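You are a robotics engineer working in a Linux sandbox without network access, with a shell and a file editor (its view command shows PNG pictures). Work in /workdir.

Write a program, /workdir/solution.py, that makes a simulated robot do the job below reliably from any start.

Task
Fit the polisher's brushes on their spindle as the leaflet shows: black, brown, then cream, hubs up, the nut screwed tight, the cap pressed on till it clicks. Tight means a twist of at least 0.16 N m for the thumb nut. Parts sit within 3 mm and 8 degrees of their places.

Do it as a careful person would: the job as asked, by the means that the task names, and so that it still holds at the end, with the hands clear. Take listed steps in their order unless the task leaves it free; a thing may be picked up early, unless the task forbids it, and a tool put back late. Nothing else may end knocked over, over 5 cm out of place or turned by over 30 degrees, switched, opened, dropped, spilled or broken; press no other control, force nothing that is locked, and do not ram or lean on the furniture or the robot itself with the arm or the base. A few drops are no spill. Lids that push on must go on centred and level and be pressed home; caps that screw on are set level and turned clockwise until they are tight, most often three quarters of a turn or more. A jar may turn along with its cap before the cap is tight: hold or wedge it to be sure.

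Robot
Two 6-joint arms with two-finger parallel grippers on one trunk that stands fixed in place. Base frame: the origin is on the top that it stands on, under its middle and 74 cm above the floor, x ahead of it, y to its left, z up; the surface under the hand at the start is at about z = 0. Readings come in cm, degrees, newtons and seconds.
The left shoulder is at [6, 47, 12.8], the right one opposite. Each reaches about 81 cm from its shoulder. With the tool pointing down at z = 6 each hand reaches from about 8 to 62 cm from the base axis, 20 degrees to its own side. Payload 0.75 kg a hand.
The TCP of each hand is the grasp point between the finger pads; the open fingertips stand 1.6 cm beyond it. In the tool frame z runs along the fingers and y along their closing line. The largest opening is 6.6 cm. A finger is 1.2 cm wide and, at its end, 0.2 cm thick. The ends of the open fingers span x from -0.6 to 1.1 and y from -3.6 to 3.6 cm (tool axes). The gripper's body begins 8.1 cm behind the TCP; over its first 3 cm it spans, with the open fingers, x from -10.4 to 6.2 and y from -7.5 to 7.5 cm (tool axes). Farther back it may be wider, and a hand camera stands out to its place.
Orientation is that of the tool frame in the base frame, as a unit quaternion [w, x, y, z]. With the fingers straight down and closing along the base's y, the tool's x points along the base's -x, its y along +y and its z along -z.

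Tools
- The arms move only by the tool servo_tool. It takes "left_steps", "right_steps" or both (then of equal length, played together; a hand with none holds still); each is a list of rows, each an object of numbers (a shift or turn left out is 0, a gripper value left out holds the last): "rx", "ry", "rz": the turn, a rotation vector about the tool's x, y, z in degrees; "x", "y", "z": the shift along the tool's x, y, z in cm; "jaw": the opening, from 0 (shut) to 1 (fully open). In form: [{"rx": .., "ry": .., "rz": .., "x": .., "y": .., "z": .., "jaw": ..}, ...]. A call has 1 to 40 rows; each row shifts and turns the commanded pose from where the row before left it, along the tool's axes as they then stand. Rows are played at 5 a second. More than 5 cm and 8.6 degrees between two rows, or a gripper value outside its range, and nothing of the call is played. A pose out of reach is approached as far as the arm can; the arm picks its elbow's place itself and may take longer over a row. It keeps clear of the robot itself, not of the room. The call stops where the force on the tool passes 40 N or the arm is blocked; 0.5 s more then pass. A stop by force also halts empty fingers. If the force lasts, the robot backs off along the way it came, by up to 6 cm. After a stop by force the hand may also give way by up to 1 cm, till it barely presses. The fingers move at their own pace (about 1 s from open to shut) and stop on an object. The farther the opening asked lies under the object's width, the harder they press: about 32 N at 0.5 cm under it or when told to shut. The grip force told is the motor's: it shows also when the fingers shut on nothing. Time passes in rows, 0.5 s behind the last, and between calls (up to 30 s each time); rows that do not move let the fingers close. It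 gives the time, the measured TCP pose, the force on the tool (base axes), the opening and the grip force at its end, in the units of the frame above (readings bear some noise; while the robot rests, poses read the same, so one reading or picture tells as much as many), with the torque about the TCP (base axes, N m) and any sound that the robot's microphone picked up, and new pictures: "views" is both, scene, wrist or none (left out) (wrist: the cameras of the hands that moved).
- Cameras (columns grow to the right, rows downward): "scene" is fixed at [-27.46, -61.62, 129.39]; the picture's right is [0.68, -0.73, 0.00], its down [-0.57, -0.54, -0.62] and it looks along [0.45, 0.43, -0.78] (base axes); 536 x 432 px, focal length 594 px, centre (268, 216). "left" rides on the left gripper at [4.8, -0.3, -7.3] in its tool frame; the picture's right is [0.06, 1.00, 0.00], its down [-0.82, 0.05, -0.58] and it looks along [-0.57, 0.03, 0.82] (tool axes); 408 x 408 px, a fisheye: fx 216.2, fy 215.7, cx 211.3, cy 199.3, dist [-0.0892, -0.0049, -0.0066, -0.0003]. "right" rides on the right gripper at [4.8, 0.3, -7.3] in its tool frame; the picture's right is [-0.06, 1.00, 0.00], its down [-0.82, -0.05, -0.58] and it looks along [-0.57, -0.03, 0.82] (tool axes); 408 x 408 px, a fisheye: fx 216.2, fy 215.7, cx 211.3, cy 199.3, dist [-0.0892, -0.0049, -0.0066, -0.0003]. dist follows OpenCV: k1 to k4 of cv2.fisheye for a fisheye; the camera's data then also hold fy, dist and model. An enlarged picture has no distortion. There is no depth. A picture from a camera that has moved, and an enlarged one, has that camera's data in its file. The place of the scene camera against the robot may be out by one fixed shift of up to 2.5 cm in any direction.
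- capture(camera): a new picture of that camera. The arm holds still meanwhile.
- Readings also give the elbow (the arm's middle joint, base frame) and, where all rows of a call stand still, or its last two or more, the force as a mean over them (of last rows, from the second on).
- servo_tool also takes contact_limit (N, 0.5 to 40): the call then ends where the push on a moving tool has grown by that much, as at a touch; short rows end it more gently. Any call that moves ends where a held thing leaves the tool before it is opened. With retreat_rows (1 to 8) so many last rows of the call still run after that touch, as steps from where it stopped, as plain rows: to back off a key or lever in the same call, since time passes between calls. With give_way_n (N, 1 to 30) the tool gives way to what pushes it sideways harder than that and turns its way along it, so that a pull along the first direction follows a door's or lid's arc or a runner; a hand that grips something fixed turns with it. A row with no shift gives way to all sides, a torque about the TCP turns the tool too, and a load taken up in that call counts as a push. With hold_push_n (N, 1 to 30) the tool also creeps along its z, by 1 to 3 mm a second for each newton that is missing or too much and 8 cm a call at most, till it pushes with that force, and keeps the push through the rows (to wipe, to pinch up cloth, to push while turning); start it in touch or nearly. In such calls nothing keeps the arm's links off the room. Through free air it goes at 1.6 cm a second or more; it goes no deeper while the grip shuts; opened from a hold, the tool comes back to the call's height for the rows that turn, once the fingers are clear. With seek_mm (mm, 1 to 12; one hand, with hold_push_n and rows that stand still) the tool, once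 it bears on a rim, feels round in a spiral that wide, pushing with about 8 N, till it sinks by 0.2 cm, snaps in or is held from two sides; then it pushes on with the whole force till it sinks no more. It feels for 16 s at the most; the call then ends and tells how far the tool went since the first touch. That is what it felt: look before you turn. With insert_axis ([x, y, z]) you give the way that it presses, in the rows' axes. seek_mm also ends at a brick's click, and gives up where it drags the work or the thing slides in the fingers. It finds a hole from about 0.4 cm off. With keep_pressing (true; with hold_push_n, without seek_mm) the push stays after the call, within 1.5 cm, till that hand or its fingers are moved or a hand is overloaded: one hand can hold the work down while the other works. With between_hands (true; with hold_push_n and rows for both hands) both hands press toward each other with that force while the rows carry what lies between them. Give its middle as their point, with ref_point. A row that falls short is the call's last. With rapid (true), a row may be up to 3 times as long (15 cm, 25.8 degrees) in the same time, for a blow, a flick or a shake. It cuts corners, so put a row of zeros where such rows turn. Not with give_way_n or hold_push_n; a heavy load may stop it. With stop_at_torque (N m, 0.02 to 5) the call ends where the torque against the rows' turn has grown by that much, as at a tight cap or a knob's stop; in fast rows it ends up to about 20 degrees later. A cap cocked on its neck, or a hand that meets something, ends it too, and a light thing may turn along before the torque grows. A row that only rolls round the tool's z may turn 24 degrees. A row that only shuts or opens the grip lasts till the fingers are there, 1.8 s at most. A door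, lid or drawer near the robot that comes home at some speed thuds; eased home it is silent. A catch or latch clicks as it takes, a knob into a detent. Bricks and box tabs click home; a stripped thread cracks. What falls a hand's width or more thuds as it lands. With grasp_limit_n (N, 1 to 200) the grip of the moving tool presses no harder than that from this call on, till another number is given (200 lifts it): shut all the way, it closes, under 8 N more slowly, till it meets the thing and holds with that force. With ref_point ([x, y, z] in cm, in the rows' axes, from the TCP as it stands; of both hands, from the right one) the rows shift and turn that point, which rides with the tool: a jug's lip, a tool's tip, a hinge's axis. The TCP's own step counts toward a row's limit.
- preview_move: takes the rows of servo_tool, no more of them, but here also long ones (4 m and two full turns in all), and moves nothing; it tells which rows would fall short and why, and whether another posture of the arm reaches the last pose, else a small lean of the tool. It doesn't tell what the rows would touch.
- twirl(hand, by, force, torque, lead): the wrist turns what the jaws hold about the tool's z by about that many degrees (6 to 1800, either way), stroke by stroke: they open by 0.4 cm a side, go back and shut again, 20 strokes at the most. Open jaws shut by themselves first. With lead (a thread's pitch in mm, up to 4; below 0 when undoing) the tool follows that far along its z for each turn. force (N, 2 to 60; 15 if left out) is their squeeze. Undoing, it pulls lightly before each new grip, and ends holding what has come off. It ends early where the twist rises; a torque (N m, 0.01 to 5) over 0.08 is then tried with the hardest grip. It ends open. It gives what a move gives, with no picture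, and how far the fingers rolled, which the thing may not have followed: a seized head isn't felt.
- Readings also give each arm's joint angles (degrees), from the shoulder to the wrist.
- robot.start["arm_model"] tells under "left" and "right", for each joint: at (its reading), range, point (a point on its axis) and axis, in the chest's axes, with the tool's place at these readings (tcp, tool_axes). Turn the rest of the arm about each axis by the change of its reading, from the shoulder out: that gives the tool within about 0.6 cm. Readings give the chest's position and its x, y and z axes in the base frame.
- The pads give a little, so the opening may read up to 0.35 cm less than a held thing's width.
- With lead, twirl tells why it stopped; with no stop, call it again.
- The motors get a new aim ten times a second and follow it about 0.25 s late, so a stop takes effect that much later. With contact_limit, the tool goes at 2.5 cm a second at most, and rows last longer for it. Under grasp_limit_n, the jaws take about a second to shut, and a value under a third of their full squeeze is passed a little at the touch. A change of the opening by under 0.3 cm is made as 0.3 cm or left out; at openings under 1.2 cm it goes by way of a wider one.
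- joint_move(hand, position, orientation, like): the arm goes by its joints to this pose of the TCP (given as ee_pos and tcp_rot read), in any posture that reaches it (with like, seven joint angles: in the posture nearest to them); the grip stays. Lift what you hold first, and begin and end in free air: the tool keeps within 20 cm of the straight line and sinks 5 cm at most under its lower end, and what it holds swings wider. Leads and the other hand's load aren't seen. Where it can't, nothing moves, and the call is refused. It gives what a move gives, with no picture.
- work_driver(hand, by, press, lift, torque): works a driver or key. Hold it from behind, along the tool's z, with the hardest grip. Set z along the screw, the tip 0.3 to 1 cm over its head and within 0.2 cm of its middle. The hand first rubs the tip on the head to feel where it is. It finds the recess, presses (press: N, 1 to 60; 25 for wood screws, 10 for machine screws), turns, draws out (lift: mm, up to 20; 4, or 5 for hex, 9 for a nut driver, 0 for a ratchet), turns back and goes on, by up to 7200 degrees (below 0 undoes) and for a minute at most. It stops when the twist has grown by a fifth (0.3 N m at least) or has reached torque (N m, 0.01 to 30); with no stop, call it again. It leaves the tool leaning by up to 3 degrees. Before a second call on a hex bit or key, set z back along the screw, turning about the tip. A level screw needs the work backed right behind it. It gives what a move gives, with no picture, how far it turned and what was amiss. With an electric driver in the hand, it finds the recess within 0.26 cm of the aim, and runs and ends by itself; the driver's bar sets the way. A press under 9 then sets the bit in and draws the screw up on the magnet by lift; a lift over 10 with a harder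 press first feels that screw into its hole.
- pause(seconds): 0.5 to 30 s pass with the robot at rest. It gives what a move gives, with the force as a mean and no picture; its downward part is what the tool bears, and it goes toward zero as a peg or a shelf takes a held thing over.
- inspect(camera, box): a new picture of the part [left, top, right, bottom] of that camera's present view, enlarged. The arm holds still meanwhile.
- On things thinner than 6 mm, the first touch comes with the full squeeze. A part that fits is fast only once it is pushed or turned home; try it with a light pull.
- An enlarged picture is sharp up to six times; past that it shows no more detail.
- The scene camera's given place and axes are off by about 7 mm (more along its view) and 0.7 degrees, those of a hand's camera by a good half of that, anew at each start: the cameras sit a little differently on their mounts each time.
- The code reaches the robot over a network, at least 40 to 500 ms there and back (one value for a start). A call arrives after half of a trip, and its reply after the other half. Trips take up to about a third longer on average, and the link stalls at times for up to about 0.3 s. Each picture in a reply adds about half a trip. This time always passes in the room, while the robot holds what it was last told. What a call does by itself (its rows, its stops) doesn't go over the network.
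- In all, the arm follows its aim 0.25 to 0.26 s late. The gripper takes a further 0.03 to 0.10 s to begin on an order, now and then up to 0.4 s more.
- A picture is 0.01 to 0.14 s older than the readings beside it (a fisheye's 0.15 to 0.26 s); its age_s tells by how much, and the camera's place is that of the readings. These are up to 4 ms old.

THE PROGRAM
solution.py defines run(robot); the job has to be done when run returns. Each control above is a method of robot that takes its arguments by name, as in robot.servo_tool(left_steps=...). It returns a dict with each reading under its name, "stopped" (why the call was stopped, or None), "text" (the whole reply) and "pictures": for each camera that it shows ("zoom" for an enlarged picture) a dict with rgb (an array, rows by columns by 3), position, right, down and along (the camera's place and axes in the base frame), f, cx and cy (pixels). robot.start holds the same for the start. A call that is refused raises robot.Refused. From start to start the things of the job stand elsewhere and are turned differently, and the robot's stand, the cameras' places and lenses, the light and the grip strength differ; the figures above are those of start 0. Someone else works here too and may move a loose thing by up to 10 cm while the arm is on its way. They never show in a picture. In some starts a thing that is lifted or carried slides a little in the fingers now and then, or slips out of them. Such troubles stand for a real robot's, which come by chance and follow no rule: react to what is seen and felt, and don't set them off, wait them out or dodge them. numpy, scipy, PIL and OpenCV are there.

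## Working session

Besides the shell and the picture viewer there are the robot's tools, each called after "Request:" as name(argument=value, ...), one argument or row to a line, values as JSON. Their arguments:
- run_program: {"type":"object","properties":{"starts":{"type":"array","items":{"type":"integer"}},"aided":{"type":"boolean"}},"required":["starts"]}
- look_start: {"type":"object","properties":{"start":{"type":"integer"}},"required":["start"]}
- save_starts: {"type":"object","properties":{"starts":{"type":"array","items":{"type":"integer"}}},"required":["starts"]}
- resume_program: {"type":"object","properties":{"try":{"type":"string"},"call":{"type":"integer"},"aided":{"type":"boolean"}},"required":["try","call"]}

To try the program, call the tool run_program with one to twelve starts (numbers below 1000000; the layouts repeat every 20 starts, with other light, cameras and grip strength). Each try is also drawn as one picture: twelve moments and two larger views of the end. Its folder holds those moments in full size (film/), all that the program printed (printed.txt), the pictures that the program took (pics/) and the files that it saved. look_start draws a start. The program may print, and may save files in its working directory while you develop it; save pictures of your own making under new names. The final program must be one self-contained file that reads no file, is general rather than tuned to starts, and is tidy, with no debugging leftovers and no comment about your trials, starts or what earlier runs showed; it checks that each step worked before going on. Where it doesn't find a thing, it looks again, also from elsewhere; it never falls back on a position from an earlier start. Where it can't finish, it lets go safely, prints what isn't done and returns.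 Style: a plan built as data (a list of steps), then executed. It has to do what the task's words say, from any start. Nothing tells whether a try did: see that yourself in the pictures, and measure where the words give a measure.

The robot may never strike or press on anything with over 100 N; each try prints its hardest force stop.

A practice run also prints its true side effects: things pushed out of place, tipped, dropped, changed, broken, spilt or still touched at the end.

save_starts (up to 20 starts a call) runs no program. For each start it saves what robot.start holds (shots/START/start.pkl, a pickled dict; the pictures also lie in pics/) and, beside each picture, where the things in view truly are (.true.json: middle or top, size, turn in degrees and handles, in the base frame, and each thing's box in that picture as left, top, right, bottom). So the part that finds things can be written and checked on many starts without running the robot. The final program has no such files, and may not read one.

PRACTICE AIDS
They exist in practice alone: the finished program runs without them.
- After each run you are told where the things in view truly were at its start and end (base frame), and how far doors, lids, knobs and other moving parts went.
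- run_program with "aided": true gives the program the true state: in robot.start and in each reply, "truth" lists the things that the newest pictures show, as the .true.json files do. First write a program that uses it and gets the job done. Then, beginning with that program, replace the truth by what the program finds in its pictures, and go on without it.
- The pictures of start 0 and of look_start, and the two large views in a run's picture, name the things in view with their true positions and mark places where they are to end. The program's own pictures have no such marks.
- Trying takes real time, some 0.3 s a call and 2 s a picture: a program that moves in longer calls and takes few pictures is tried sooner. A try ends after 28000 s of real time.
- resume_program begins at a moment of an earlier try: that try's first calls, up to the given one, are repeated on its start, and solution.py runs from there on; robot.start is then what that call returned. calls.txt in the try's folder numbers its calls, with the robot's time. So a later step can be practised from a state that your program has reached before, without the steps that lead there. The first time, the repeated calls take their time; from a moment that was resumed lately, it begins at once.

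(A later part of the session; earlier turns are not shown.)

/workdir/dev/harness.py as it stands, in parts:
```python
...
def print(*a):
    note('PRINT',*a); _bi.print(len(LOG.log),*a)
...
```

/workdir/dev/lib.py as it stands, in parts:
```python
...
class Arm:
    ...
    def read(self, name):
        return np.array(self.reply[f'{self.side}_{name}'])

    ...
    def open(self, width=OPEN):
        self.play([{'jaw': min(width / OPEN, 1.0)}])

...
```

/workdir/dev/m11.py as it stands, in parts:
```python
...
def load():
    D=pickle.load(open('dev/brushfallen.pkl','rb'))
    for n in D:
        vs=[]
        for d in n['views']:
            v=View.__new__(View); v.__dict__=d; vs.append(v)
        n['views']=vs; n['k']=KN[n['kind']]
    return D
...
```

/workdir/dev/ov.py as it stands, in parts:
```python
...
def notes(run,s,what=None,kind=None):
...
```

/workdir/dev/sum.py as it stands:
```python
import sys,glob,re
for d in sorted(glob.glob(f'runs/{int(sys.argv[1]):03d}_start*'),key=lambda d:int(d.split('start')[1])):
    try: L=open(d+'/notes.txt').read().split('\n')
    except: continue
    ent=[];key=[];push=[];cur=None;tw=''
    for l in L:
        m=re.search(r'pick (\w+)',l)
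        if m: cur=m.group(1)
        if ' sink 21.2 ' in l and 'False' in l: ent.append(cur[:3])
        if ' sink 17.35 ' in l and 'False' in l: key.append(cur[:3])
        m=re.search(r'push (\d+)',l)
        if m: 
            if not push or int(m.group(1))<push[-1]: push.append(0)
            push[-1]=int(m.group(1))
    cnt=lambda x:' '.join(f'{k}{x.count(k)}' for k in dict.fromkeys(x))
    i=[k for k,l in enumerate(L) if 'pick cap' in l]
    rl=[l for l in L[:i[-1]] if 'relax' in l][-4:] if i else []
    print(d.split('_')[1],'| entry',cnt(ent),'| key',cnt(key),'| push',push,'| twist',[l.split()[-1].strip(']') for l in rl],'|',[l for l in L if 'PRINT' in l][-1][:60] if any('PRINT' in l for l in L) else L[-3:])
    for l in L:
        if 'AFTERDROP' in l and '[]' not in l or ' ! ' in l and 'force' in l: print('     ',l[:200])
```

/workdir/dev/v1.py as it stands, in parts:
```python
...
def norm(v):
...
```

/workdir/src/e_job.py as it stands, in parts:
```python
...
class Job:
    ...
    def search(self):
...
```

Request:
run_program(
  starts=[1,2,14,3,8,9,12,13,16,17,18,19],
  aided=true,
)

```text
start 1: the program ran to its end; ended at 1357 s after 727 calls; force stops 0; side effects: none; picture: runs/027_start1/film.png
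truly, at the start (base frame, cm): brush flange middle [35.0, 24.8, 0.5], turned -35.0 degrees; wheel brush middle [20.7, 1.1, 1.8], turned -9.0 degrees; spacer ring middle [46.5, 4.0, 0.6], turned 164.0 degrees; wheel brush middle [26.1, -20.8, 1.8], turned 38.0 degrees; spacer ring middle [13.3, -14.2, 0.6], turned -119.0 degrees; wheel brush middle [15.2, 24.1, 1.8], turned 117.0 degrees; brush flange middle [38.4, -1.8, 0.5], turned -52.0 degrees; ball bearing middle [48.9, -1.7, 0.5], turned -22.0 degrees; thumb nut middle [43.3, -13.6, 0.7], turned -146.0 degrees; end cap middle [36.7, 5.7, 0.8], turned -14.0 degrees
truly, at the end (base frame, cm): brush flange middle [30.8, 1.0, 17.5], turned -30.0 degrees; wheel brush middle [30.8, 1.0, 5.7], turned 30.0 degrees; wheel brush middle [30.8, 1.0, 10.5], turned 29.0 degrees; spacer ring middle [30.8, 1.0, 12.9], turned -89.0 degrees; wheel brush middle [30.8, 1.0, 15.3], turned 149.0 degrees; ball bearing middle [30.8, 1.0, 18.4], turned -23.0 degrees; thumb nut middle [30.8, 1.0, 19.7], turned -128.0 degrees; end cap middle [30.8, 1.0, 21.6], turned 133.0 degrees
273 Mishap: the spacer is not in the fingers.
723 All steps are done.
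cpu 30 calls 727

start 2: the program ran to its end; ended at 1347 s after 729 calls; force stops 0; side effects: none; picture: runs/027_start2/film.png
truly, at the start (base frame, cm): brush flange middle [26.3, 30.9, 0.5], turned -127.0 degrees; wheel brush middle [44.8, 30.7, 1.8], turned -104.0 degrees; spacer ring middle [23.8, 6.4, 0.6], turned 144.0 degrees; wheel brush middle [28.9, -18.0, 1.8], turned 11.0 degrees; spacer ring middle [47.1, 8.4, 0.6], turned -34.0 degrees; wheel brush middle [14.2, 20.8, 1.8], turned 88.0 degrees; brush flange middle [46.9, -35.7, 0.5], turned -14.0 degrees; ball bearing middle [25.9, -8.1, 0.5], turned 90.0 degrees; thumb nut middle [39.8, -9.0, 0.7], turned 102.0 degrees; end cap middle [46.2, -2.4, 0.8], turned 42.0 degrees
truly, at the end (base frame, cm): wheel brush middle [35.8, 1.0, 5.7], turned -150.0 degrees; spacer ring middle [35.8, 1.0, 8.1], turned 147.0 degrees; wheel brush middle [35.8, 1.0, 10.5], turned 31.0 degrees; spacer ring middle [35.8, 1.0, 12.9], turned -29.0 degrees; wheel brush middle [35.8, 1.0, 15.3], turned 91.0 degrees; brush flange middle [35.8, 1.0, 17.5], turned 28.0 degrees; ball bearing middle [35.8, 1.0, 18.4], turned 71.0 degrees; thumb nut middle [35.8, 1.0, 19.7], turned -38.0 degrees; end cap middle [35.8, 1.0, 21.6], turned 75.0 degrees
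111 Mishap: stopped in row 5 (left hand): the held thing left the tool; the commanded pose is now the measured one.
353 Mishap: the flange is not in the fingers.
725 All steps are done.
cpu 31 calls 729

start 14: the program ran to its end; ended at 1050 s after 719 calls; force stops 0; side effects: none; picture: runs/027_start14/film.png
truly, at the start (base frame, cm): brush flange middle [35.9, 33.7, 0.5], turned 86.0 degrees; wheel brush middle [45.7, 14.4, 1.8], turned 126.0 degrees; spacer ring middle [45.3, 1.8, 0.6], turned 171.0 degrees; wheel brush middle [46.7, -7.5, 1.8], turned 81.0 degrees; spacer ring middle [32.2, -22.4, 0.6], turned 153.0 degrees; wheel brush middle [36.8, 48.1, 1.8], turned -100.0 degrees; brush flange middle [34.9, -7.4, 0.5], turned -107.0 degrees; ball bearing middle [18.5, -5.4, 0.5], turned 78.0 degrees; thumb nut middle [29.4, 9.1, 0.7], turned -8.0 degrees; end cap middle [19.7, 34.3, 0.8], turned 99.0 degrees
truly, at the end (base frame, cm): brush flange middle [35.8, 6.0, 17.5], turned 30.0 degrees; wheel brush middle [35.8, 6.0, 5.7], turned 91.0 degrees; wheel brush middle [35.8, 6.0, 10.5], turned 91.0 degrees; wheel brush middle [35.8, 6.0, 15.3], turned -151.0 degrees; ball bearing middle [35.8, 6.0, 18.4], turned 106.0 degrees; thumb nut middle [35.8, 6.0, 19.7], turned -118.0 degrees; end cap middle [35.8, 6.0, 21.6], turned 109.0 degrees
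247 Mishap: the spacer is not in the fingers.
715 All steps are done.
cpu 28 calls 719

start 3: the program ran to its end; ended at 1004 s after 668 calls; force stops 1, the hardest at 40 N; side effects: none; picture: runs/027_start3/film.png
truly, at the start (base frame, cm): brush flange middle [14.9, 29.2, 0.5], turned -46.0 degrees; wheel brush middle [43.6, 30.5, 1.8], turned 117.0 degrees; spacer ring middle [31.0, 33.2, 0.6], turned -11.0 degrees; wheel brush middle [50.3, 3.3, 1.8], turned -52.0 degrees; spacer ring middle [30.6, -30.9, 0.6], turned -26.0 degrees; wheel brush middle [10.2, 14.8, 1.8], turned -65.0 degrees; brush flange middle [32.9, -2.1, 0.5], turned 15.0 degrees; ball bearing middle [28.3, 8.9, 0.5], turned 3.0 degrees; thumb nut middle [18.6, -6.0, 0.7], turned -41.0 degrees; end cap middle [23.6, 2.3, 0.8], turned 179.0 degrees
truly, at the end (base frame, cm): brush flange middle [35.8, 11.0, 17.5], turned 30.0 degrees; wheel brush middle [35.8, 11.0, 5.7], turned 90.0 degrees; wheel brush middle [35.8, 11.0, 10.5], turned -33.0 degrees; spacer ring middle [35.8, 11.0, 12.9], turned 149.0 degrees; wheel brush middle [35.8, 11.0, 15.3], turned -31.0 degrees; ball bearing middle [35.8, 11.0, 18.4], turned 1.0 degrees; thumb nut middle [35.8, 11.0, 19.7], turned -12.0 degrees; end cap middle [35.8, 11.0, 21.6], turned -163.0 degrees
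233 Mishap: the spacer is not in the fingers.
664 All steps are done.
cpu 26 calls 668

start 8: the program ran to its end; ended at 1259 s after 739 calls; force stops 0; side effects: none; picture: runs/027_start8/film.png
truly, at the start (base frame, cm): brush flange middle [48.2, 5.4, 0.5], turned 94.0 degrees; wheel brush middle [52.9, 23.6, 1.8], turned -14.0 degrees; spacer ring middle [23.5, 9.5, 0.6], turned 70.0 degrees; wheel brush middle [26.1, -28.0, 1.8], turned -33.0 degrees; spacer ring middle [45.0, -1.5, 0.6], turned 171.0 degrees; wheel brush middle [32.8, 20.1, 1.8], turned 111.0 degrees; brush flange middle [22.9, 2.8, 0.5], turned 173.0 degrees; ball bearing middle [34.0, -8.9, 0.5], turned 15.0 degrees; thumb nut middle [20.7, -6.6, 0.7], turned -101.0 degrees; end cap middle [28.1, -10.6, 0.8], turned -41.0 degrees; leaflet middle [62.3, -34.4, 13.3], turned -102.0 degrees
truly, at the end (base frame, cm): brush flange middle [30.8, 1.0, 17.5], turned 92.0 degrees; wheel brush middle [30.8, 1.0, 5.7], turned -31.0 degrees; wheel brush middle [30.8, 1.0, 10.5], turned 29.0 degrees; wheel brush middle [30.8, 1.0, 15.3], turned 92.0 degrees; ball bearing middle [30.8, 1.0, 18.4], turned -45.0 degrees; thumb nut middle [30.8, 1.0, 19.7], turned -68.0 degrees; end cap middle [30.8, 1.0, 21.6], turned -81.0 degrees; leaflet middle [62.3, -34.4, 13.3], turned -102.0 degrees
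663 Mishap: the cap is not in the fingers.
735 All steps are done.
cpu 29 calls 739

start 9: the program ran to its end; ended at 1169 s after 715 calls; force stops 0; side effects: none; picture: runs/027_start9/film.png
truly, at the start (base frame, cm): brush flange middle [23.0, -2.1, 0.5], turned 37.0 degrees; wheel brush middle [40.9, 15.7, 1.8], turned -155.0 degrees; spacer ring middle [28.5, 21.8, 0.6], turned 32.0 degrees; wheel brush middle [46.8, -28.0, 1.8], turned -63.0 degrees; spacer ring middle [14.5, 0.0, 0.6], turned 58.0 degrees; wheel brush middle [22.9, 38.4, 1.8], turned 39.0 degrees; brush flange middle [25.3, -28.6, 0.5], turned -89.0 degrees; ball bearing middle [25.5, 12.3, 0.5], turned -23.0 degrees; thumb nut middle [44.1, -12.3, 0.7], turned 8.0 degrees; end cap middle [57.0, 21.3, 0.8], turned 149.0 degrees
truly, at the end (base frame, cm): wheel brush middle [35.8, 1.0, 5.7], turned -150.0 degrees; wheel brush middle [35.8, 1.0, 10.5], turned 34.0 degrees; wheel brush middle [35.8, 1.0, 15.3], turned 31.0 degrees; brush flange middle [35.8, 1.0, 17.5], turned 31.0 degrees; ball bearing middle [35.8, 1.0, 18.4], turned -7.0 degrees; thumb nut middle [35.8, 1.0, 19.7], turned 47.0 degrees; end cap middle [35.8, 1.0, 21.6], turned 118.0 degrees
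248 Mishap: it found no way there; nothing moved.
710 All steps are done.
cpu 31 calls 714

start 12: the program ran to its end; ended at 1129 s after 669 calls; force stops 0; side effects: none; picture: runs/027_start12/film.png
truly, at the start (base frame, cm): brush flange middle [48.9, 1.3, 0.5], turned 157.0 degrees; wheel brush middle [58.2, 22.8, 1.8], turned -103.0 degrees; spacer ring middle [28.8, 6.3, 0.6], turned -178.0 degrees; wheel brush middle [50.0, -11.8, 1.8], turned 119.0 degrees; spacer ring middle [9.2, -10.6, 0.6], turned 81.0 degrees; wheel brush middle [54.4, 41.0, 1.8], turned 38.0 degrees; brush flange middle [27.9, -18.5, 0.5], turned -31.0 degrees; ball bearing middle [38.0, 16.0, 0.5], turned -100.0 degrees; thumb nut middle [21.1, 9.6, 0.7], turned -168.0 degrees; end cap middle [30.4, 21.5, 0.8], turned -114.0 degrees
truly, at the end (base frame, cm): wheel brush middle [35.8, 6.0, 5.7], turned -150.0 degrees; wheel brush middle [35.8, 6.0, 10.5], turned 91.0 degrees; spacer ring middle [35.8, 6.0, 12.9], turned 148.0 degrees; wheel brush middle [35.8, 6.0, 15.3], turned -30.0 degrees; brush flange middle [35.8, 6.0, 17.5], turned -31.0 degrees; ball bearing middle [35.8, 6.0, 18.4], turned -70.0 degrees; thumb nut middle [35.8, 6.0, 19.7], turned -146.0 degrees; end cap middle [35.8, 6.0, 21.6], turned -125.0 degrees
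64 Mishap: stopped in row 4 (left hand): the held thing left the tool; the commanded pose is now the measured one.
591 Mishap: the cap is not in the fingers.
665 All steps are done.
cpu 29 calls 669

start 13: the program ran to its end; ended at 1099 s after 668 calls; force stops 1, the hardest at 40 N; side effects: none; picture: runs/027_start13/film.png
truly, at the start (base frame, cm): brush flange middle [42.6, -0.2, 0.5], turned -53.0 degrees; wheel brush middle [43.2, 16.4, 1.8], turned -74.0 degrees; spacer ring middle [30.3, 37.1, 0.6], turned -7.0 degrees; wheel brush middle [36.0, -27.8, 1.8], turned -83.0 degrees; spacer ring middle [22.2, -5.1, 0.6], turned 3.0 degrees; wheel brush middle [47.9, 36.6, 1.8], turned -21.0 degrees; brush flange middle [29.6, -9.8, 0.5], turned -53.0 degrees; ball bearing middle [14.9, -12.1, 0.5], turned -126.0 degrees; thumb nut middle [7.7, -5.1, 0.7], turned -103.0 degrees; end cap middle [28.3, -2.2, 0.8], turned 177.0 degrees; leaflet middle [63.8, -29.9, 13.3], turned -83.0 degrees
truly, at the end (base frame, cm): wheel brush middle [30.8, 6.0, 5.7], turned -89.0 degrees; spacer ring middle [30.8, 6.0, 12.9], turned -30.0 degrees; wheel brush middle [30.8, 6.0, 10.5], turned 29.0 degrees; spacer ring middle [30.8, 6.0, 8.1], turned 29.0 degrees; wheel brush middle [30.8, 6.0, 15.3], turned -90.0 degrees; brush flange middle [30.8, 6.0, 17.5], turned -90.0 degrees; ball bearing middle [30.8, 6.0, 18.4], turned -84.0 degrees; thumb nut middle [30.8, 6.0, 19.7], turned -9.0 degrees; end cap middle [30.8, 6.0, 21.6], turned -161.0 degrees
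664 All steps are done.
cpu 24 calls 668

start 16: the program ran to its end; ended at 1097 s after 698 calls; force stops 0; side effects: none; picture: runs/027_start16/film.png
truly, at the start (base frame, cm): brush flange middle [15.5, -2.3, 0.5], turned -147.0 degrees; wheel brush middle [40.5, 9.8, 1.8], turned 52.0 degrees; spacer ring middle [32.9, 31.1, 0.6], turned -67.0 degrees; wheel brush middle [44.8, -32.4, 1.8], turned 131.0 degrees; spacer ring middle [39.5, -18.4, 0.6], turned -159.0 degrees; wheel brush middle [45.3, 26.4, 1.8], turned 125.0 degrees; brush flange middle [43.8, -49.5, 0.5], turned 36.0 degrees; ball bearing middle [28.1, -14.5, 0.5], turned 164.0 degrees; thumb nut middle [43.4, -8.5, 0.7], turned -74.0 degrees; end cap middle [34.3, -19.4, 0.8], turned 30.0 degrees
truly, at the end (base frame, cm): wheel brush middle [35.8, -9.0, 5.7], turned 30.0 degrees; wheel brush middle [35.8, -9.0, 10.5], turned 154.0 degrees; wheel brush middle [35.8, -9.0, 15.3], turned 89.0 degrees; brush flange middle [35.8, -9.0, 17.6], turned 88.0 degrees; ball bearing middle [35.8, -9.0, 18.5], turned 179.0 degrees; thumb nut middle [35.8, -9.0, 19.7], turned 2.0 degrees; end cap middle [35.8, -9.0, 21.6], turned 68.0 degrees
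446 Mishap: stopped in row 4 (right hand): the held thing left the tool; the commanded pose is now the measured one.
694 All steps are done.
cpu 27 calls 698

start 17: the program ran to its end; ended at 1275 s after 718 calls; force stops 0; side effects: none; picture: runs/027_start17/film.png
truly, at the start (base frame, cm): brush flange middle [18.4, -0.5, 0.5], turned -21.0 degrees; wheel brush middle [47.7, 21.5, 1.8], turned -140.0 degrees; spacer ring middle [31.2, 14.6, 0.6], turned 11.0 degrees; wheel brush middle [20.9, -26.8, 1.8], turned -170.0 degrees; spacer ring middle [27.0, -8.7, 0.6], turned 123.0 degrees; wheel brush middle [35.6, 38.0, 1.8], turned 148.0 degrees; brush flange middle [43.3, 3.5, 0.5], turned 171.0 degrees; ball bearing middle [29.1, -39.5, 0.5], turned -50.0 degrees; thumb nut middle [25.5, -16.5, 0.7], turned -38.0 degrees; end cap middle [11.5, 12.5, 0.8], turned -77.0 degrees; leaflet middle [55.0, -25.7, 13.3], turned -80.0 degrees
truly, at the end (base frame, cm): wheel brush middle [30.8, 1.0, 5.7], turned -155.0 degrees; wheel brush middle [30.8, 1.0, 10.5], turned -151.0 degrees; wheel brush middle [30.8, 1.0, 15.3], turned 90.0 degrees; brush flange middle [30.8, 1.0, 17.5], turned -150.0 degrees; ball bearing middle [30.8, 1.0, 18.4], turned 84.0 degrees; thumb nut middle [30.8, 1.0, 19.7], turned -20.0 degrees; end cap middle [30.8, 1.0, 21.6], turned -43.0 degrees
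454 Mishap: the thumb nut is not in the fingers.
714 All steps are done.
cpu 28 calls 718

start 18: the program ran to its end; ended at 1026 s after 698 calls; force stops 0; side effects: none; picture: runs/027_start18/film.png
truly, at the start (base frame, cm): brush flange middle [13.4, 4.9, 0.5], turned -68.0 degrees; wheel brush middle [45.9, 7.4, 1.8], turned 24.0 degrees; spacer ring middle [17.3, 12.8, 0.6], turned 73.0 degrees; wheel brush middle [58.4, -6.5, 1.8], turned 4.0 degrees; spacer ring middle [37.8, -11.5, 0.6], turned 164.0 degrees; wheel brush middle [61.8, 13.7, 1.8], turned 30.0 degrees; brush flange middle [29.8, -19.8, 0.5], turned 92.0 degrees; ball bearing middle [34.2, 9.3, 0.5], turned 7.0 degrees; thumb nut middle [26.0, 23.6, 0.7], turned 66.0 degrees; end cap middle [27.3, 4.1, 0.8], turned 120.0 degrees; leaflet middle [61.6, -36.2, 13.3], turned -100.0 degrees
truly, at the end (base frame, cm): brush flange middle [35.8, 1.0, 17.5], turned -30.0 degrees; wheel brush middle [35.8, 1.0, 5.7], turned 29.0 degrees; wheel brush middle [35.8, 1.0, 10.5], turned -31.0 degrees; wheel brush middle [35.8, 1.0, 15.3], turned 25.0 degrees; ball bearing middle [35.8, 1.0, 18.4], turned 48.0 degrees; thumb nut middle [35.8, 1.0, 19.7], turned 80.0 degrees; end cap middle [35.8, 1.0, 21.6], turned 141.0 degrees; leaflet middle [61.6, -36.2, 13.3], turned -100.0 degrees
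694 All steps are done.
cpu 25 calls 698

start 19: the program ran to its end; ended at 1571 s after 814 calls; force stops 0; side effects: none; picture: runs/027_start19/film.png
truly, at the start (base frame, cm): brush flange middle [17.7, 3.1, 0.5], turned -146.0 degrees; wheel brush middle [55.6, 4.2, 1.8], turned 8.0 degrees; spacer ring middle [28.1, 30.8, 0.6], turned -106.0 degrees; wheel brush middle [39.5, -11.7, 1.8], turned -130.0 degrees; spacer ring middle [14.6, -7.8, 0.6], turned 157.0 degrees; wheel brush middle [46.2, 29.3, 1.8], turned -152.0 degrees; brush flange middle [24.5, -29.3, 0.5], turned -158.0 degrees; ball bearing middle [44.0, -32.2, 0.5], turned 46.0 degrees; thumb nut middle [29.5, 7.4, 0.7], turned 136.0 degrees; end cap middle [29.3, 13.2, 0.8], turned 55.0 degrees; leaflet middle [61.3, -32.8, 13.3], turned -90.0 degrees
truly, at the end (base frame, cm): wheel brush middle [35.8, 1.0, 5.7], turned -30.0 degrees; spacer ring middle [35.8, 1.0, 12.9], turned -88.0 degrees; wheel brush middle [35.8, 1.0, 10.5], turned -152.0 degrees; spacer ring middle [35.8, 1.0, 8.1], turned -151.0 degrees; wheel brush middle [35.8, 1.0, 15.3], turned 152.0 degrees; brush flange middle [35.8, 1.0, 17.5], turned -90.0 degrees; ball bearing middle [35.8, 1.0, 18.4], turned 113.0 degrees; thumb nut middle [35.8, 1.0, 19.7], turned 44.0 degrees; end cap middle [35.8, 1.0, 21.6], turned 68.0 degrees
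90 Mishap: stopped in row 3 (left hand): the held thing left the tool; the commanded pose is now the measured one.
168 Mishap: the black brush is not in the fingers.
362 Mishap: stopped in row 9 (left hand): the held thing left the tool; the commanded pose is now the measured one.
810 All steps are done.
cpu 39 calls 814
```

```bash
cd /workdir && rm -rf bak/src5 && cp -r src bak/src5; python3 dev/sum.py 27 | cut -c1-170; for s in 1 2 14 3 8 12 17 19; do grep -B4 -A3 'not in the fingers' runs/027_start$s/notes.txt | grep -E 'close|fallen' | cut -c1-170; done; grep -B7 -A6 'no way there' runs/027_start9/notes.txt | cut -c1-200; tail -c 1200 runs/027_start9/calls.txt >/dev/null; sed -n 246,252p runs/027_start9/calls.txt | cut -c1-300
```

```text
start1 | entry  | key  | push [32, 16] | twist ['0.09', '0.07', '-0.01', '0.38'] | [723] PRINT All steps are done.
start2 | entry  | key  | push [32, 20] | twist ['', '0.34', '-0.27', '0.39'] | [725] PRINT All steps are done.
start3 | entry  | key bla2 | push [32, 20] | twist ['', '0.21', '-0.32', '0.38'] | [664] PRINT All steps are done.
      [215]    ! joint_move stopped (left hand): the force on the tool passed its limit at 40 N (the readings are from after the stop); the commanded pose is now the meas
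start8 | entry  | key fla1 | push [32, 20] | twist ['0.06', '', '-0.29', '0.36'] | [735] PRINT All steps are done.
start9 | entry  | key  | push [32, 36, 16] | twist ['0.07', '0.08', '-0.31', ''] | [710] PRINT All steps are done.
start12 | entry  | key  | push [32, 24] | twist ['0.07', '0.16', '-0.18', '0.42'] | [665] PRINT All steps are done.
start13 | entry  | key  | push [9, 28, 16] | twist ['0.03', '0.02', '-0.24', '0.38'] | [664] PRINT All steps are done.
      [404]    ! servo_tool stopped in row 2 (left hand): the force on the tool passed its limit at 40 N (the readings are from after the stop); the commanded pose is now
start14 | entry  | key  | push [32, 16] | twist ['-0.17', '0.35', '-0.34', '0.45'] | [715] PRINT All steps are done.
start16 | entry  | key  | push [32, 16] | twist ['0.08', '0.14', '-0.23', ''] | [694] PRINT All steps are done.
start17 | entry  | key spa2 | push [32, 24] | twist ['-0.23', '0.11', '-0.13', '0.54'] | [714] PRINT All steps are done.
start18 | entry  | key spa2 | push [32, 20] | twist ['-0.32', '0.08', '-0.26', '0.38'] | [694] PRINT All steps are done.
start19 | entry  | key spa2 cre1 | push [32, 20] | twist ['', '0.18', '-0.27', '0.41'] | [810] PRINT All steps are done.
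[265]   close spacer [ 13.38 -14.05   0.  ] -> [ 13.34 -14.13   0.02] tilt 0.0 q 0.73 ([13.3, -14.2, 0.6], -119.0, 0)
[296]   fallen spacer [ 20.51 -14.75   0.  ] 1.94 3 -> [ 20.51 -14.59   0.6 ] tilt 0.0 head 0 q 0.76 ([20.4, -14.9, 0.6], -119.0, 0)
[345]   close flange [ 46.76 -35.85   0.  ] -> [ 46.78 -35.79   0.06] tilt 0.0 q 0.68 ([46.9, -35.7, 0.5], -14.0, 0)
[375]   fallen flange [ 43.24 -30.43   0.  ] 2.27 3 -> [ 43.31 -30.3    0.45] tilt 0.0 head 0 q 0.67 ([43.4, -30.2, 0.5], -14.0, 0)
[239]   close spacer [20. 10.  0.] -> [19.96 10.03 -0.  ] tilt 0.0 q 0.72 ([19.8, 9.9, 0.6], 119.0, 0)
[269]   fallen spacer [14.01  2.74  0.  ] 1.94 3 -> [14.38  2.69  0.6 ] tilt 0.0 head 0 q 0.63 ([14.0, 2.4, 0.6], 120.0, 0)
[226]   close spacer [ 30.78 -30.83   0.  ] -> [ 30.76 -30.74   0.05] tilt 0.0 q 0.71 ([30.6, -30.9, 0.6], -26.0, 0)
[255]   fallen spacer [ 33.24 -25.96   0.  ] 2.02 3 -> [ 33.44 -25.87   0.6 ] tilt 0.0 head 0 q 0.76 ([33.2, -25.9, 0.6], -22.0, 0)
[656]   close cap [46. 44.  0.] -> [46.09 44.    0.01] tilt 0.0 q 0.78 ([46.8, 43.6, 0.8], -12.0, 0)
[685]   fallen cap [40.16 50.34  0.  ] 1.3 3 -> [40.2  50.42  0.8 ] tilt 0.0 head 0 q 0.77 ([41.0, 50.0, 0.8], -3.0, 0)
[584]   close cap [30.4  21.64  0.  ] -> [30.56 21.4  -0.1 ] tilt 0.0 q 0.78 ([30.4, 21.5, 0.8], -114.0, 0)
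[613]   fallen cap [38.28 17.67  0.  ] 1.38 3 -> [38.51 17.6   0.8 ] tilt 0.0 head 0 q 0.76 ([38.5, 17.5, 0.8], -113.0, 0)
[445]   close thumb nut [ 25.76 -16.     0.  ] -> [ 25.78 -16.03  -0.03] tilt 0.0 q 0.71 ([25.5, -16.5, 0.7], -38.0, 0)
[477]   fallen thumb nut [ 20.04 -14.02   0.  ] 1.98 3 -> [ 20.   -13.85   0.7 ] tilt 0.0 head 0 q 0.77 ([19.8, -14.4, 0.7], -37.0, 0)
[161]   close black brush [54.92  4.21  0.  ] -> [55.    4.28 -0.06] tilt 0.0 q 0.58 ([55.6, 4.2, 1.8], 8.0, 0)
[187]   fallen black brush [62.51  9.21  0.  ] 4.24 2 -> [62.36  9.35  1.8 ] tilt 0.0 head 0 q 0.59 ([62.9, 9.3, 1.8], 8.0, 0)
[238] pick cream brush left [23.16 38.25  0.  ] lean 30 slant 30 swing -48
[243]   close cream brush [23.16 38.25  0.  ] -> [23.18 38.42  0.2 ] tilt 0.0 q 0.55 ([22.9, 38.4, 1.8], 39.0, 0)
[245]     settle 0.14
[246]    ! servo_tool None None  allow a turn about the tool's z of: [0.0, -100.0]
chest position: [-0.01, 0.01, 12.8]
chest axes: [[1.0, 0.0, 0.0], [0.0, 1.0, 0.0], [0.0, 0.0, 1.0]]
[246]     relax [23.23 38.39  3.87] swing -49 [0.2 0.8 1.1] [-0.03  0.07 -0.09]
[248] PRINT Mishap: it found no way there; nothing moved.
[259]   strangers 3 [(array([23.32, 38.13]), np.float64(4.1), ['cream brush']), (array([-8.8 , 47.73]), np.float64(3.6), ['cream brush'])]
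[269]   fallen cream brush [23.32 38.13  0.  ] 4.13 3 -> [23.29 38.32  1.8 ] tilt 0.0 head 0 q 0.6 ([22.9, 38.4, 1.8], 39.0, 0)
[274] pick cream brush left [23.29 38.32  0.  ] lean 25 slant 25 swing -40
[278]   close cream brush [23.29 38.32  0.  ] -> [23.2  38.39  0.15] tilt 0.0 q 0.55 ([22.9, 38.4, 1.8], 39.0, 0)
[280]     settle 0.06
[281]     settle 0.09
246 374.9 s servo_tool
247 376.3 s servo_tool
248 377.7 s servo_tool
249 380.1 s servo_tool
250 381.1 s servo_tool
251 381.3 s preview_move
252 381.4 s preview_move
```

View /workdir/runs/027_start19/film.png

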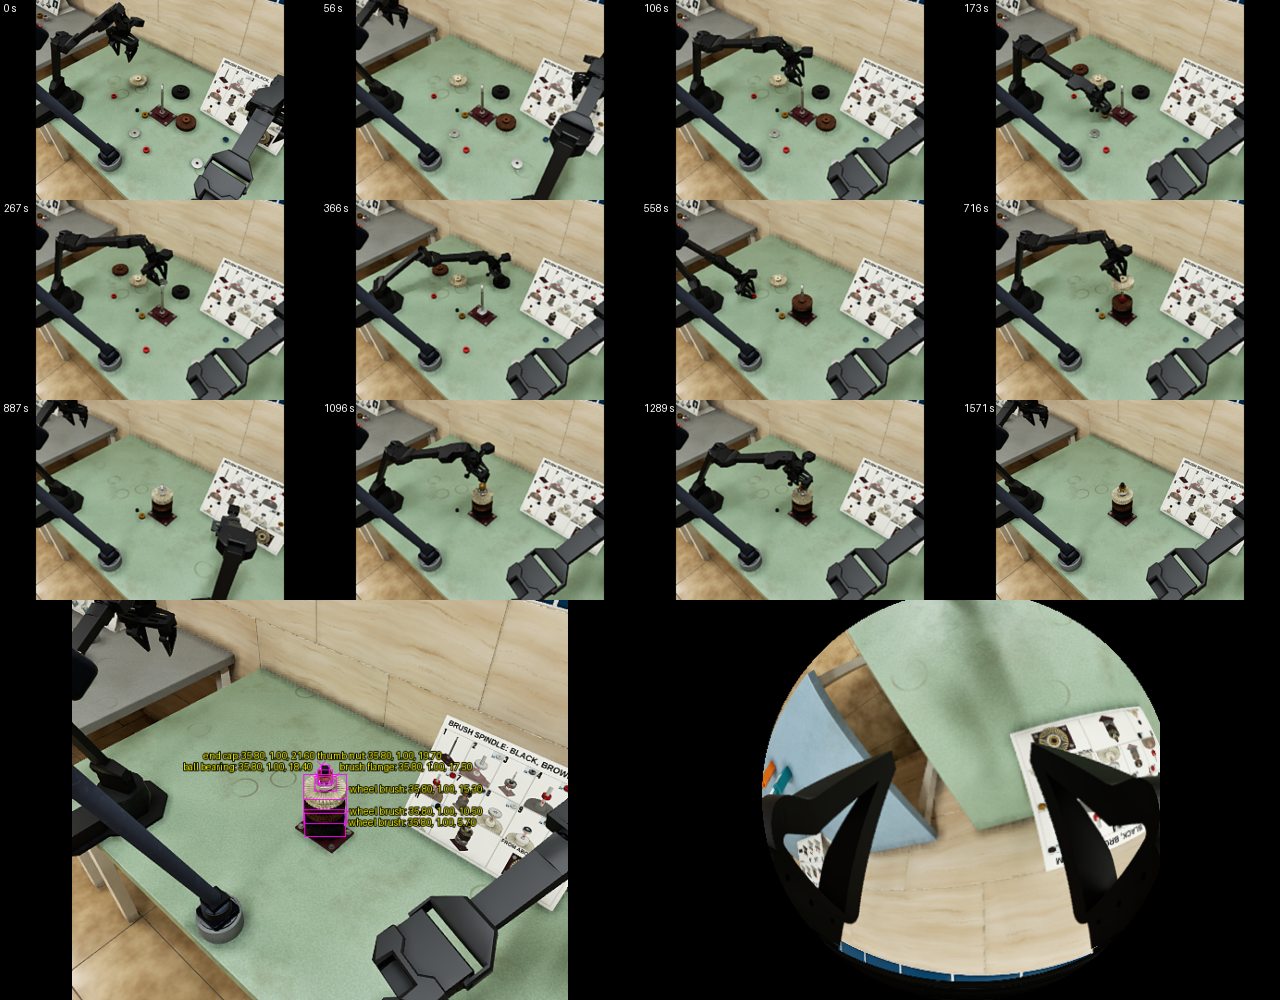

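```bash
cd /workdir && grep -B7 -A6 'joint_move stopped' runs/027_start3/notes.txt | cut -c1-200; python3 - <<'E'
import pickle,numpy as np,sys
st,log,N=pickle.load(open(f'runs/027_start3/log.pkl','rb'))
for i in range(208,219):
    n,k,r=log[i]; print(i+1,n,len(k.get('left_steps',[])),r.get('clock'),r.get('left_ee_pos'),r.get('left_wrist_force'),r.get('left_torque'),r.get('left_joint angles'))
print(log[214][1]); print(log[214][2]['text'][:600])
st,log,N=pickle.load(open(f'runs/027_start9/log.pkl','rb'))
print(log[245][2]['text'][:1500]); print(log[245][1])
import glob
for d in sorted(glob.glob('runs/02[67]_start*')):
    st,log,N=pickle.load(open(d+'/log.pkl','rb')); last={}; out=[]; tl=0
    for i,(n,k,r) in enumerate(log):
        if n=='joint_move' and k['hand'] in last:
            out.append((round(float(np.linalg.norm(np.array(r[k['hand']+'_ee_pos'])-last[k['hand']])),2),round(r['clock']-tl,1)))
        if 'left_ee_pos' in r: last={s:np.array(r[s+'_ee_pos']) for s in('left','right')}
        tl=r.get('clock',tl)
    print(d,max(out),max(o[1] for o in out),len(out))
E
```

```text
[202]   held brown brush d [-0.02  0.06  0.02] at [35.45 11.45 24.33] tilt 0.4 yaw 38.0 q 0.56 ([35.7, 11.0, 26.0], -50.0, 0)
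[206]     settle 0.02
[207]   sink 21.5 0.0 [0. 0.] True [-0.07 -0.02 21.48] [ 1.2 -1.2  2.8]
[209]   sink 21.1 0 [0 0] True [ 0.01  0.05 20.59] [-0.2  0.2  1.8]
[210]   held brown brush d [ 0.02 -0.07 -0.04] at [35.67 11.27 20.55] tilt 0.2 yaw 0.9 q 0.58 ([35.9, 10.9, 22.3], -28.0, 1)
[213]   sink 17.35 0 [0 0] True [-0.1  -0.08 16.91] [0.1 0.1 1.3]
[214]     relax [35.36 11.4  12.01] swing 22 [-4.3  4.9  9.5] [0.11 0.24 0.02]
[215]    ! joint_move stopped (left hand): the force on the tool passed its limit at 40 N (the readings are from after the stop); the commanded pose is now the measured one None 
[218]   height brown brush 8.7 -> 8.54 q 0.48 ([35.8, 11.0, 10.5], -31.0, 0)
[220] pick spacer right [ 30.78 -30.83   0.  ] lean 20 slant 20 swing 0
[226]   close spacer [ 30.78 -30.83   0.  ] -> [ 30.76 -30.74   0.05] tilt 0.0 q 0.71 ([30.6, -30.9, 0.6], -26.0, 0)
[228]     settle 0.1
[229]     settle 0.17
[233] PRINT Mishap: the spacer is not in the fingers.
209 servo_tool 2 306.1 [35.01, 10.77, 25.15] [-0.2, 0.2, 1.8] [0.04, 0.03, 0.02] [56.3, 1.3, 0.0, 89.6, -13.4, 60.4, 32.7]
210 inspect 0 None None None None None
211 servo_tool 4 308.0 [34.94, 10.8, 22.55] [0.1, -1.0, 1.0] [0.06, 0.11, 0.03] [56.3, 1.6, 0.0, 94.1, -14.1, 55.9, 34.2]
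212 servo_tool 2 309.0 [34.89, 10.84, 22.5] [2.1, -3.4, 2.5] [0.14, 0.16, 0.02] [56.4, 1.1, 0.0, 95.1, -14.4, 54.7, 34.2]
213 servo_tool 2 310.0 [34.88, 10.79, 21.5] [0.1, 0.1, 1.3] [0.07, 0.05, -0.01] [56.4, 2.0, 0.0, 95.6, -14.4, 54.5, 34.3]
214 servo_tool 10 312.6 [34.92, 10.85, 13.29] [-4.3, 4.9, 9.5] [0.11, 0.24, 0.02] [56.6, 5.9, 0.0, 106.9, -19.2, 39.8, 41.8]
215 joint_move 0 313.4 [35.09, 10.73, 13.62] [1.4, -1.4, 4.9] [0.11, -0.13, 0.0] [56.5, 5.8, 0.0, 106.7, -19.4, 39.5, 41.5]
216 servo_tool 1 314.4 [35.05, 10.76, 13.58] [0.4, -0.8, -0.3] [-0.07, -0.08, -0.06] [56.4, 5.8, 0.0, 106.7, -19.2, 39.7, 41.8]
217 servo_tool 4 315.9 [32.81, 11.71, 19.06] [0.2, -0.8, -2.8] [-0.11, -0.07, -0.04] [58.6, -2.0, 0.0, 106.0, -18.1, 46.3, 40.9]
218 inspect 0 None None None None None
219 preview_move 0 None None None None None
{'hand': 'left', 'position': [34.92, 10.85, 13.29], 'orientation': [0.254, 0.221, 0.937, -0.09], 'like': [56.6, 5.9, 0.0, 106.9, -19.2, 39.8, 41.8]}
clock: 313.4
left_ee_pos: [35.09, 10.73, 13.62]
left_tcp_rot: [0.259, 0.224, 0.935, -0.091]
left_wrist_force: [1.4, -1.4, 4.9]
left_torque: [0.11, -0.13, 0.0]
left_gripper_width: 3.67
left_gripper_force: 32.8
left_joint angles: [56.5, 5.8, 0.0, 106.7, -19.4, 39.5, 41.5]
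left_elbow: [10.9, 39.51, 42.1]
right_ee_pos: [31.96, -55.98, 34.2]
right_tcp_rot: [0.087, 0.21, 0.974, 0.015]
right_wrist_force: [1.0, 0.3, 0.4]
right_torque: [0.03, -0.03, -0.04]
right_gripper_width: 6.59
right_gripper_force: 0.0
right_joint angles: [-21.5, -18.6, 0.0, 87.6, 3.3, 101.3, 3.8]
right_elbow: [2.4, -45.59, 43.12]

clock: 374.9
left_ee_pos: [22.9, 38.75, 4.76]
left_tcp_rot: [0.196, 0.553, 0.792, -0.169]
left_wrist_force: [0.2, 0.8, 1.1]
left_torque: [-0.03, 0.07, -0.09]
left_gripper_width: 5.38
left_gripper_force: 0.2
left_joint angles: [-5.6, -25.5, 0.0, 158.3, 40.2, 49.9, -102.7]
left_elbow: [-1.49, 46.32, 42.5]
left hand out of reach, approached as far as the arm can: row 2 (row 2: the arm would meet the robot's body; short by 0.3 cm and 0.0 degrees)
right_ee_pos: [31.81, -55.89, 34.43]
right_tcp_rot: [0.099, 0.161, 0.982, -0.006]
right_wrist_force: [0.1, 0.1, 0.5]
right_torque: [-0.02, 0.02, -0.01]
right_gripper_width: 5.4
right_gripper_force: 0.0
right_joint angles: [-20.0, -19.8, 0.0, 88.3, 1.4, 100.2, -1.0]
right_elbow: [1.71, -45.4, 43.09]
left joints allow a turn about the tool's z of: [0.0, -100.0]
chest position: [-0.01, 0.01, 12.8]
chest axes: [[1.0, 0.0, 0.0], [0.0, 1.0, 0.0], [0.0, 0.0, 1.0]]
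{'left_steps': [{'x': 0.25384223685585994, 'y': 0.01962476316624162, 'z': 0.42724788439065264, 'rx': -0.006633870428275419, 'ry': 0.016685258852403618, 'rz': -0.1897720888473362}, {'x': 0.32636298529893537, 'y': 0.022072168650538515, 'z': 0.42861127147953937, 'rx': -0.12153726158325658, 'ry': -0.06833267703451928, 'rz': 0.06292034851302822}, {'x': 0.0}]}
runs/026_start0 (0.27, 0.9) 1.3 32
runs/026_start1 (0.34, 1.1) 1.8 7
runs/026_start10 (0.25, 0.8) 0.9 34
runs/026_start11 (0.27, 1.1) 1.7 32
runs/026_start14 (0.34, 0.8) 0.9 32
runs/026_start15 (0.5, 1.8) 2.0 33
runs/026_start2 (0.43, 1.0) 1.5 7
runs/026_start3 (0.26, 0.9) 1.2 32
runs/026_start4 (0.16, 1.1) 1.7 34
runs/026_start5 (0.41, 1.1) 1.1 33
runs/026_start6 (0.25, 1.0) 1.4 33
runs/026_start7 (0.16, 0.8) 0.9 34
runs/027_start1 (0.29, 1.2) 1.3 32
runs/027_start12 (0.48, 1.0) 1.0 33
runs/027_start13 (0.27, 0.9) 1.5 33
runs/027_start14 (0.21, 0.8) 1.0 34
runs/027_start16 (0.31, 0.8) 1.3 33
runs/027_start17 (0.31, 1.0) 1.2 34
runs/027_start18 (0.33, 0.8) 1.2 33
runs/027_start19 (0.33, 1.2) 2.1 34
runs/027_start2 (0.32, 1.0) 1.4 35
runs/027_start3 (0.39, 0.8) 0.9 32
runs/027_start8 (0.32, 1.0) 1.6 32
runs/027_start9 (0.44, 0.8) 1.2 32
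```

```bash
cd /workdir && python3 - <<'E'
import pickle,numpy as np,sys,glob,collections
R=collections.defaultdict(list)
for d in sorted(glob.glob('runs/02[467]_start*')):
    st,log,N=pickle.load(open(d+'/log.pkl','rb')); 
    for i,(n,k,r) in enumerate(log):
        if n=='joint_move' and i>2:
            p=log[i-1][2]
            why=str(p.get('stopped')); why=why.split('): ')[-1][:30]
            if log[i-1][0]=='capture': why='left(harness)'
            R[why].append(float(np.linalg.norm(np.array(r[k['hand']+'_ee_pos'])-k['position'])))
            if r.get('stopped'): print(d,i,r['stopped'][:80])
for k,v in R.items(): print(k,len(v),np.round(np.percentile(v,[50,90,100]),2))
E
grep -l 'out of reach' runs/02[3467]*/notes.txt; grep -c 'allow a turn' runs/02[3467]*/notes.txt | grep -v ':0'
```

```text
runs/027_start3 214 stopped (left hand): the force on the tool passed its limit at 40 N (the reading
None 1006 [0.01 0.18 0.44]
the torque grew by the amount  43 [0.01 0.02 0.02]
left(harness) 15 [0.19 0.43 0.55]
the force on the tool passed i 4 [0.01 0.02 0.02]
runs/023_start5/notes.txt
runs/023_start5/notes.txt:5
runs/027_start9/notes.txt:1
```

```bash
cd /workdir && python3 - <<'E'
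import pickle,numpy as np,sys,glob,collections,re
for d in sorted(glob.glob('runs/02[0-7]_start*')):
    try: L=open(d+'/notes.txt').read().split('\n')
    except: continue
    sp=None
    for i,l in enumerate(L):
        m=re.search(r'spindle \[\s*([-\d.]+)\s+([-\d.]+)',l)
        if m: sp=np.array([float(m[1]),float(m[2])])
        m=re.search(r'pick (\w+) .*?\[\s*([-\d.]+)\s+([-\d.]+)',l)
        if m: cur=(m[1],np.array([float(m[2]),float(m[3])]))
        if 'left the tool' in l and ' ! ' in l:
            rl=[x for x in L[i:i+4] if 'relax' in x]; ad=[x for x in L[i:i+4] if 'AFTERDROP' in x]
            m=re.search(r'relax \[\s*([-\d.]+)\s+([-\d.]+)\s+([-\d.]+)',rl[0]) if rl else None
            if m:
                p=np.array([float(m[k]) for k in (1,2,3)])
                print(d[5:],cur[0],'z',p[2],'from pick %.0f'%np.linalg.norm(p[:2]-cur[1]),'to spindle %.0f'%np.linalg.norm(p[:2]-sp),ad[0].split('AFTERDROP')[1][:90] if ad else '')
E
```

```text
023_start1 cap z 31.07 from pick 30 to spindle 37 
023_start1 spacer z 30.67 from pick 3 to spindle 15 
023_start12 brown z 30.95 from pick 3 to spindle 53 
023_start2 brown z 7.21 from pick 32 to spindle 20 
023_start2 flange z 3.65 from pick 0 to spindle 38 
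023_start2 thumb z 30.81 from pick 3 to spindle 23 
023_start5 brown z 30.93 from pick 3 to spindle 43 
023_start6 flange z 19.42 from pick 3 to spindle 13 
023_start8 brown z 30.82 from pick 2 to spindle 31 
023_start9 black z 25.93 from pick 15 to spindle 0 
023_start9 brown z 6.29 from pick 0 to spindle 33 
024_start16 cream z 10.67 from pick 3 to spindle 18  []
024_start16 cream z 6.19 from pick 0 to spindle 19  []
024_start18 black z 6.22 from pick 0 to spindle 12  []
025_start2 thumb z 3.57 from pick 0 to spindle 11  []
026_start1 cream z 6.92 from pick 0 to spindle 28  []
026_start15 thumb z 25.54 from pick 4 to spindle 32  []
026_start2 cream z 7.11 from pick 0 to spindle 29  []
026_start5 flange z 3.23 from pick 0 to spindle 14  []
026_start5 flange z 22.83 from pick 14 to spindle 0  []
026_start5 brown z 15.37 from pick 40 to spindle 23  []
026_start6 bearing z 14.19 from pick 36 to spindle 16  []
027_start12 flange z 18.31 from pick 2 to spindle 13  []
027_start16 thumb z 8.46 from pick 3 to spindle 17  []
027_start19 thumb z 16.19 from pick 2 to spindle 10  []
027_start19 cream z 31.05 from pick 3 to spindle 30  []
027_start2 flange z 20.49 from pick 3 to spindle 34  []
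```

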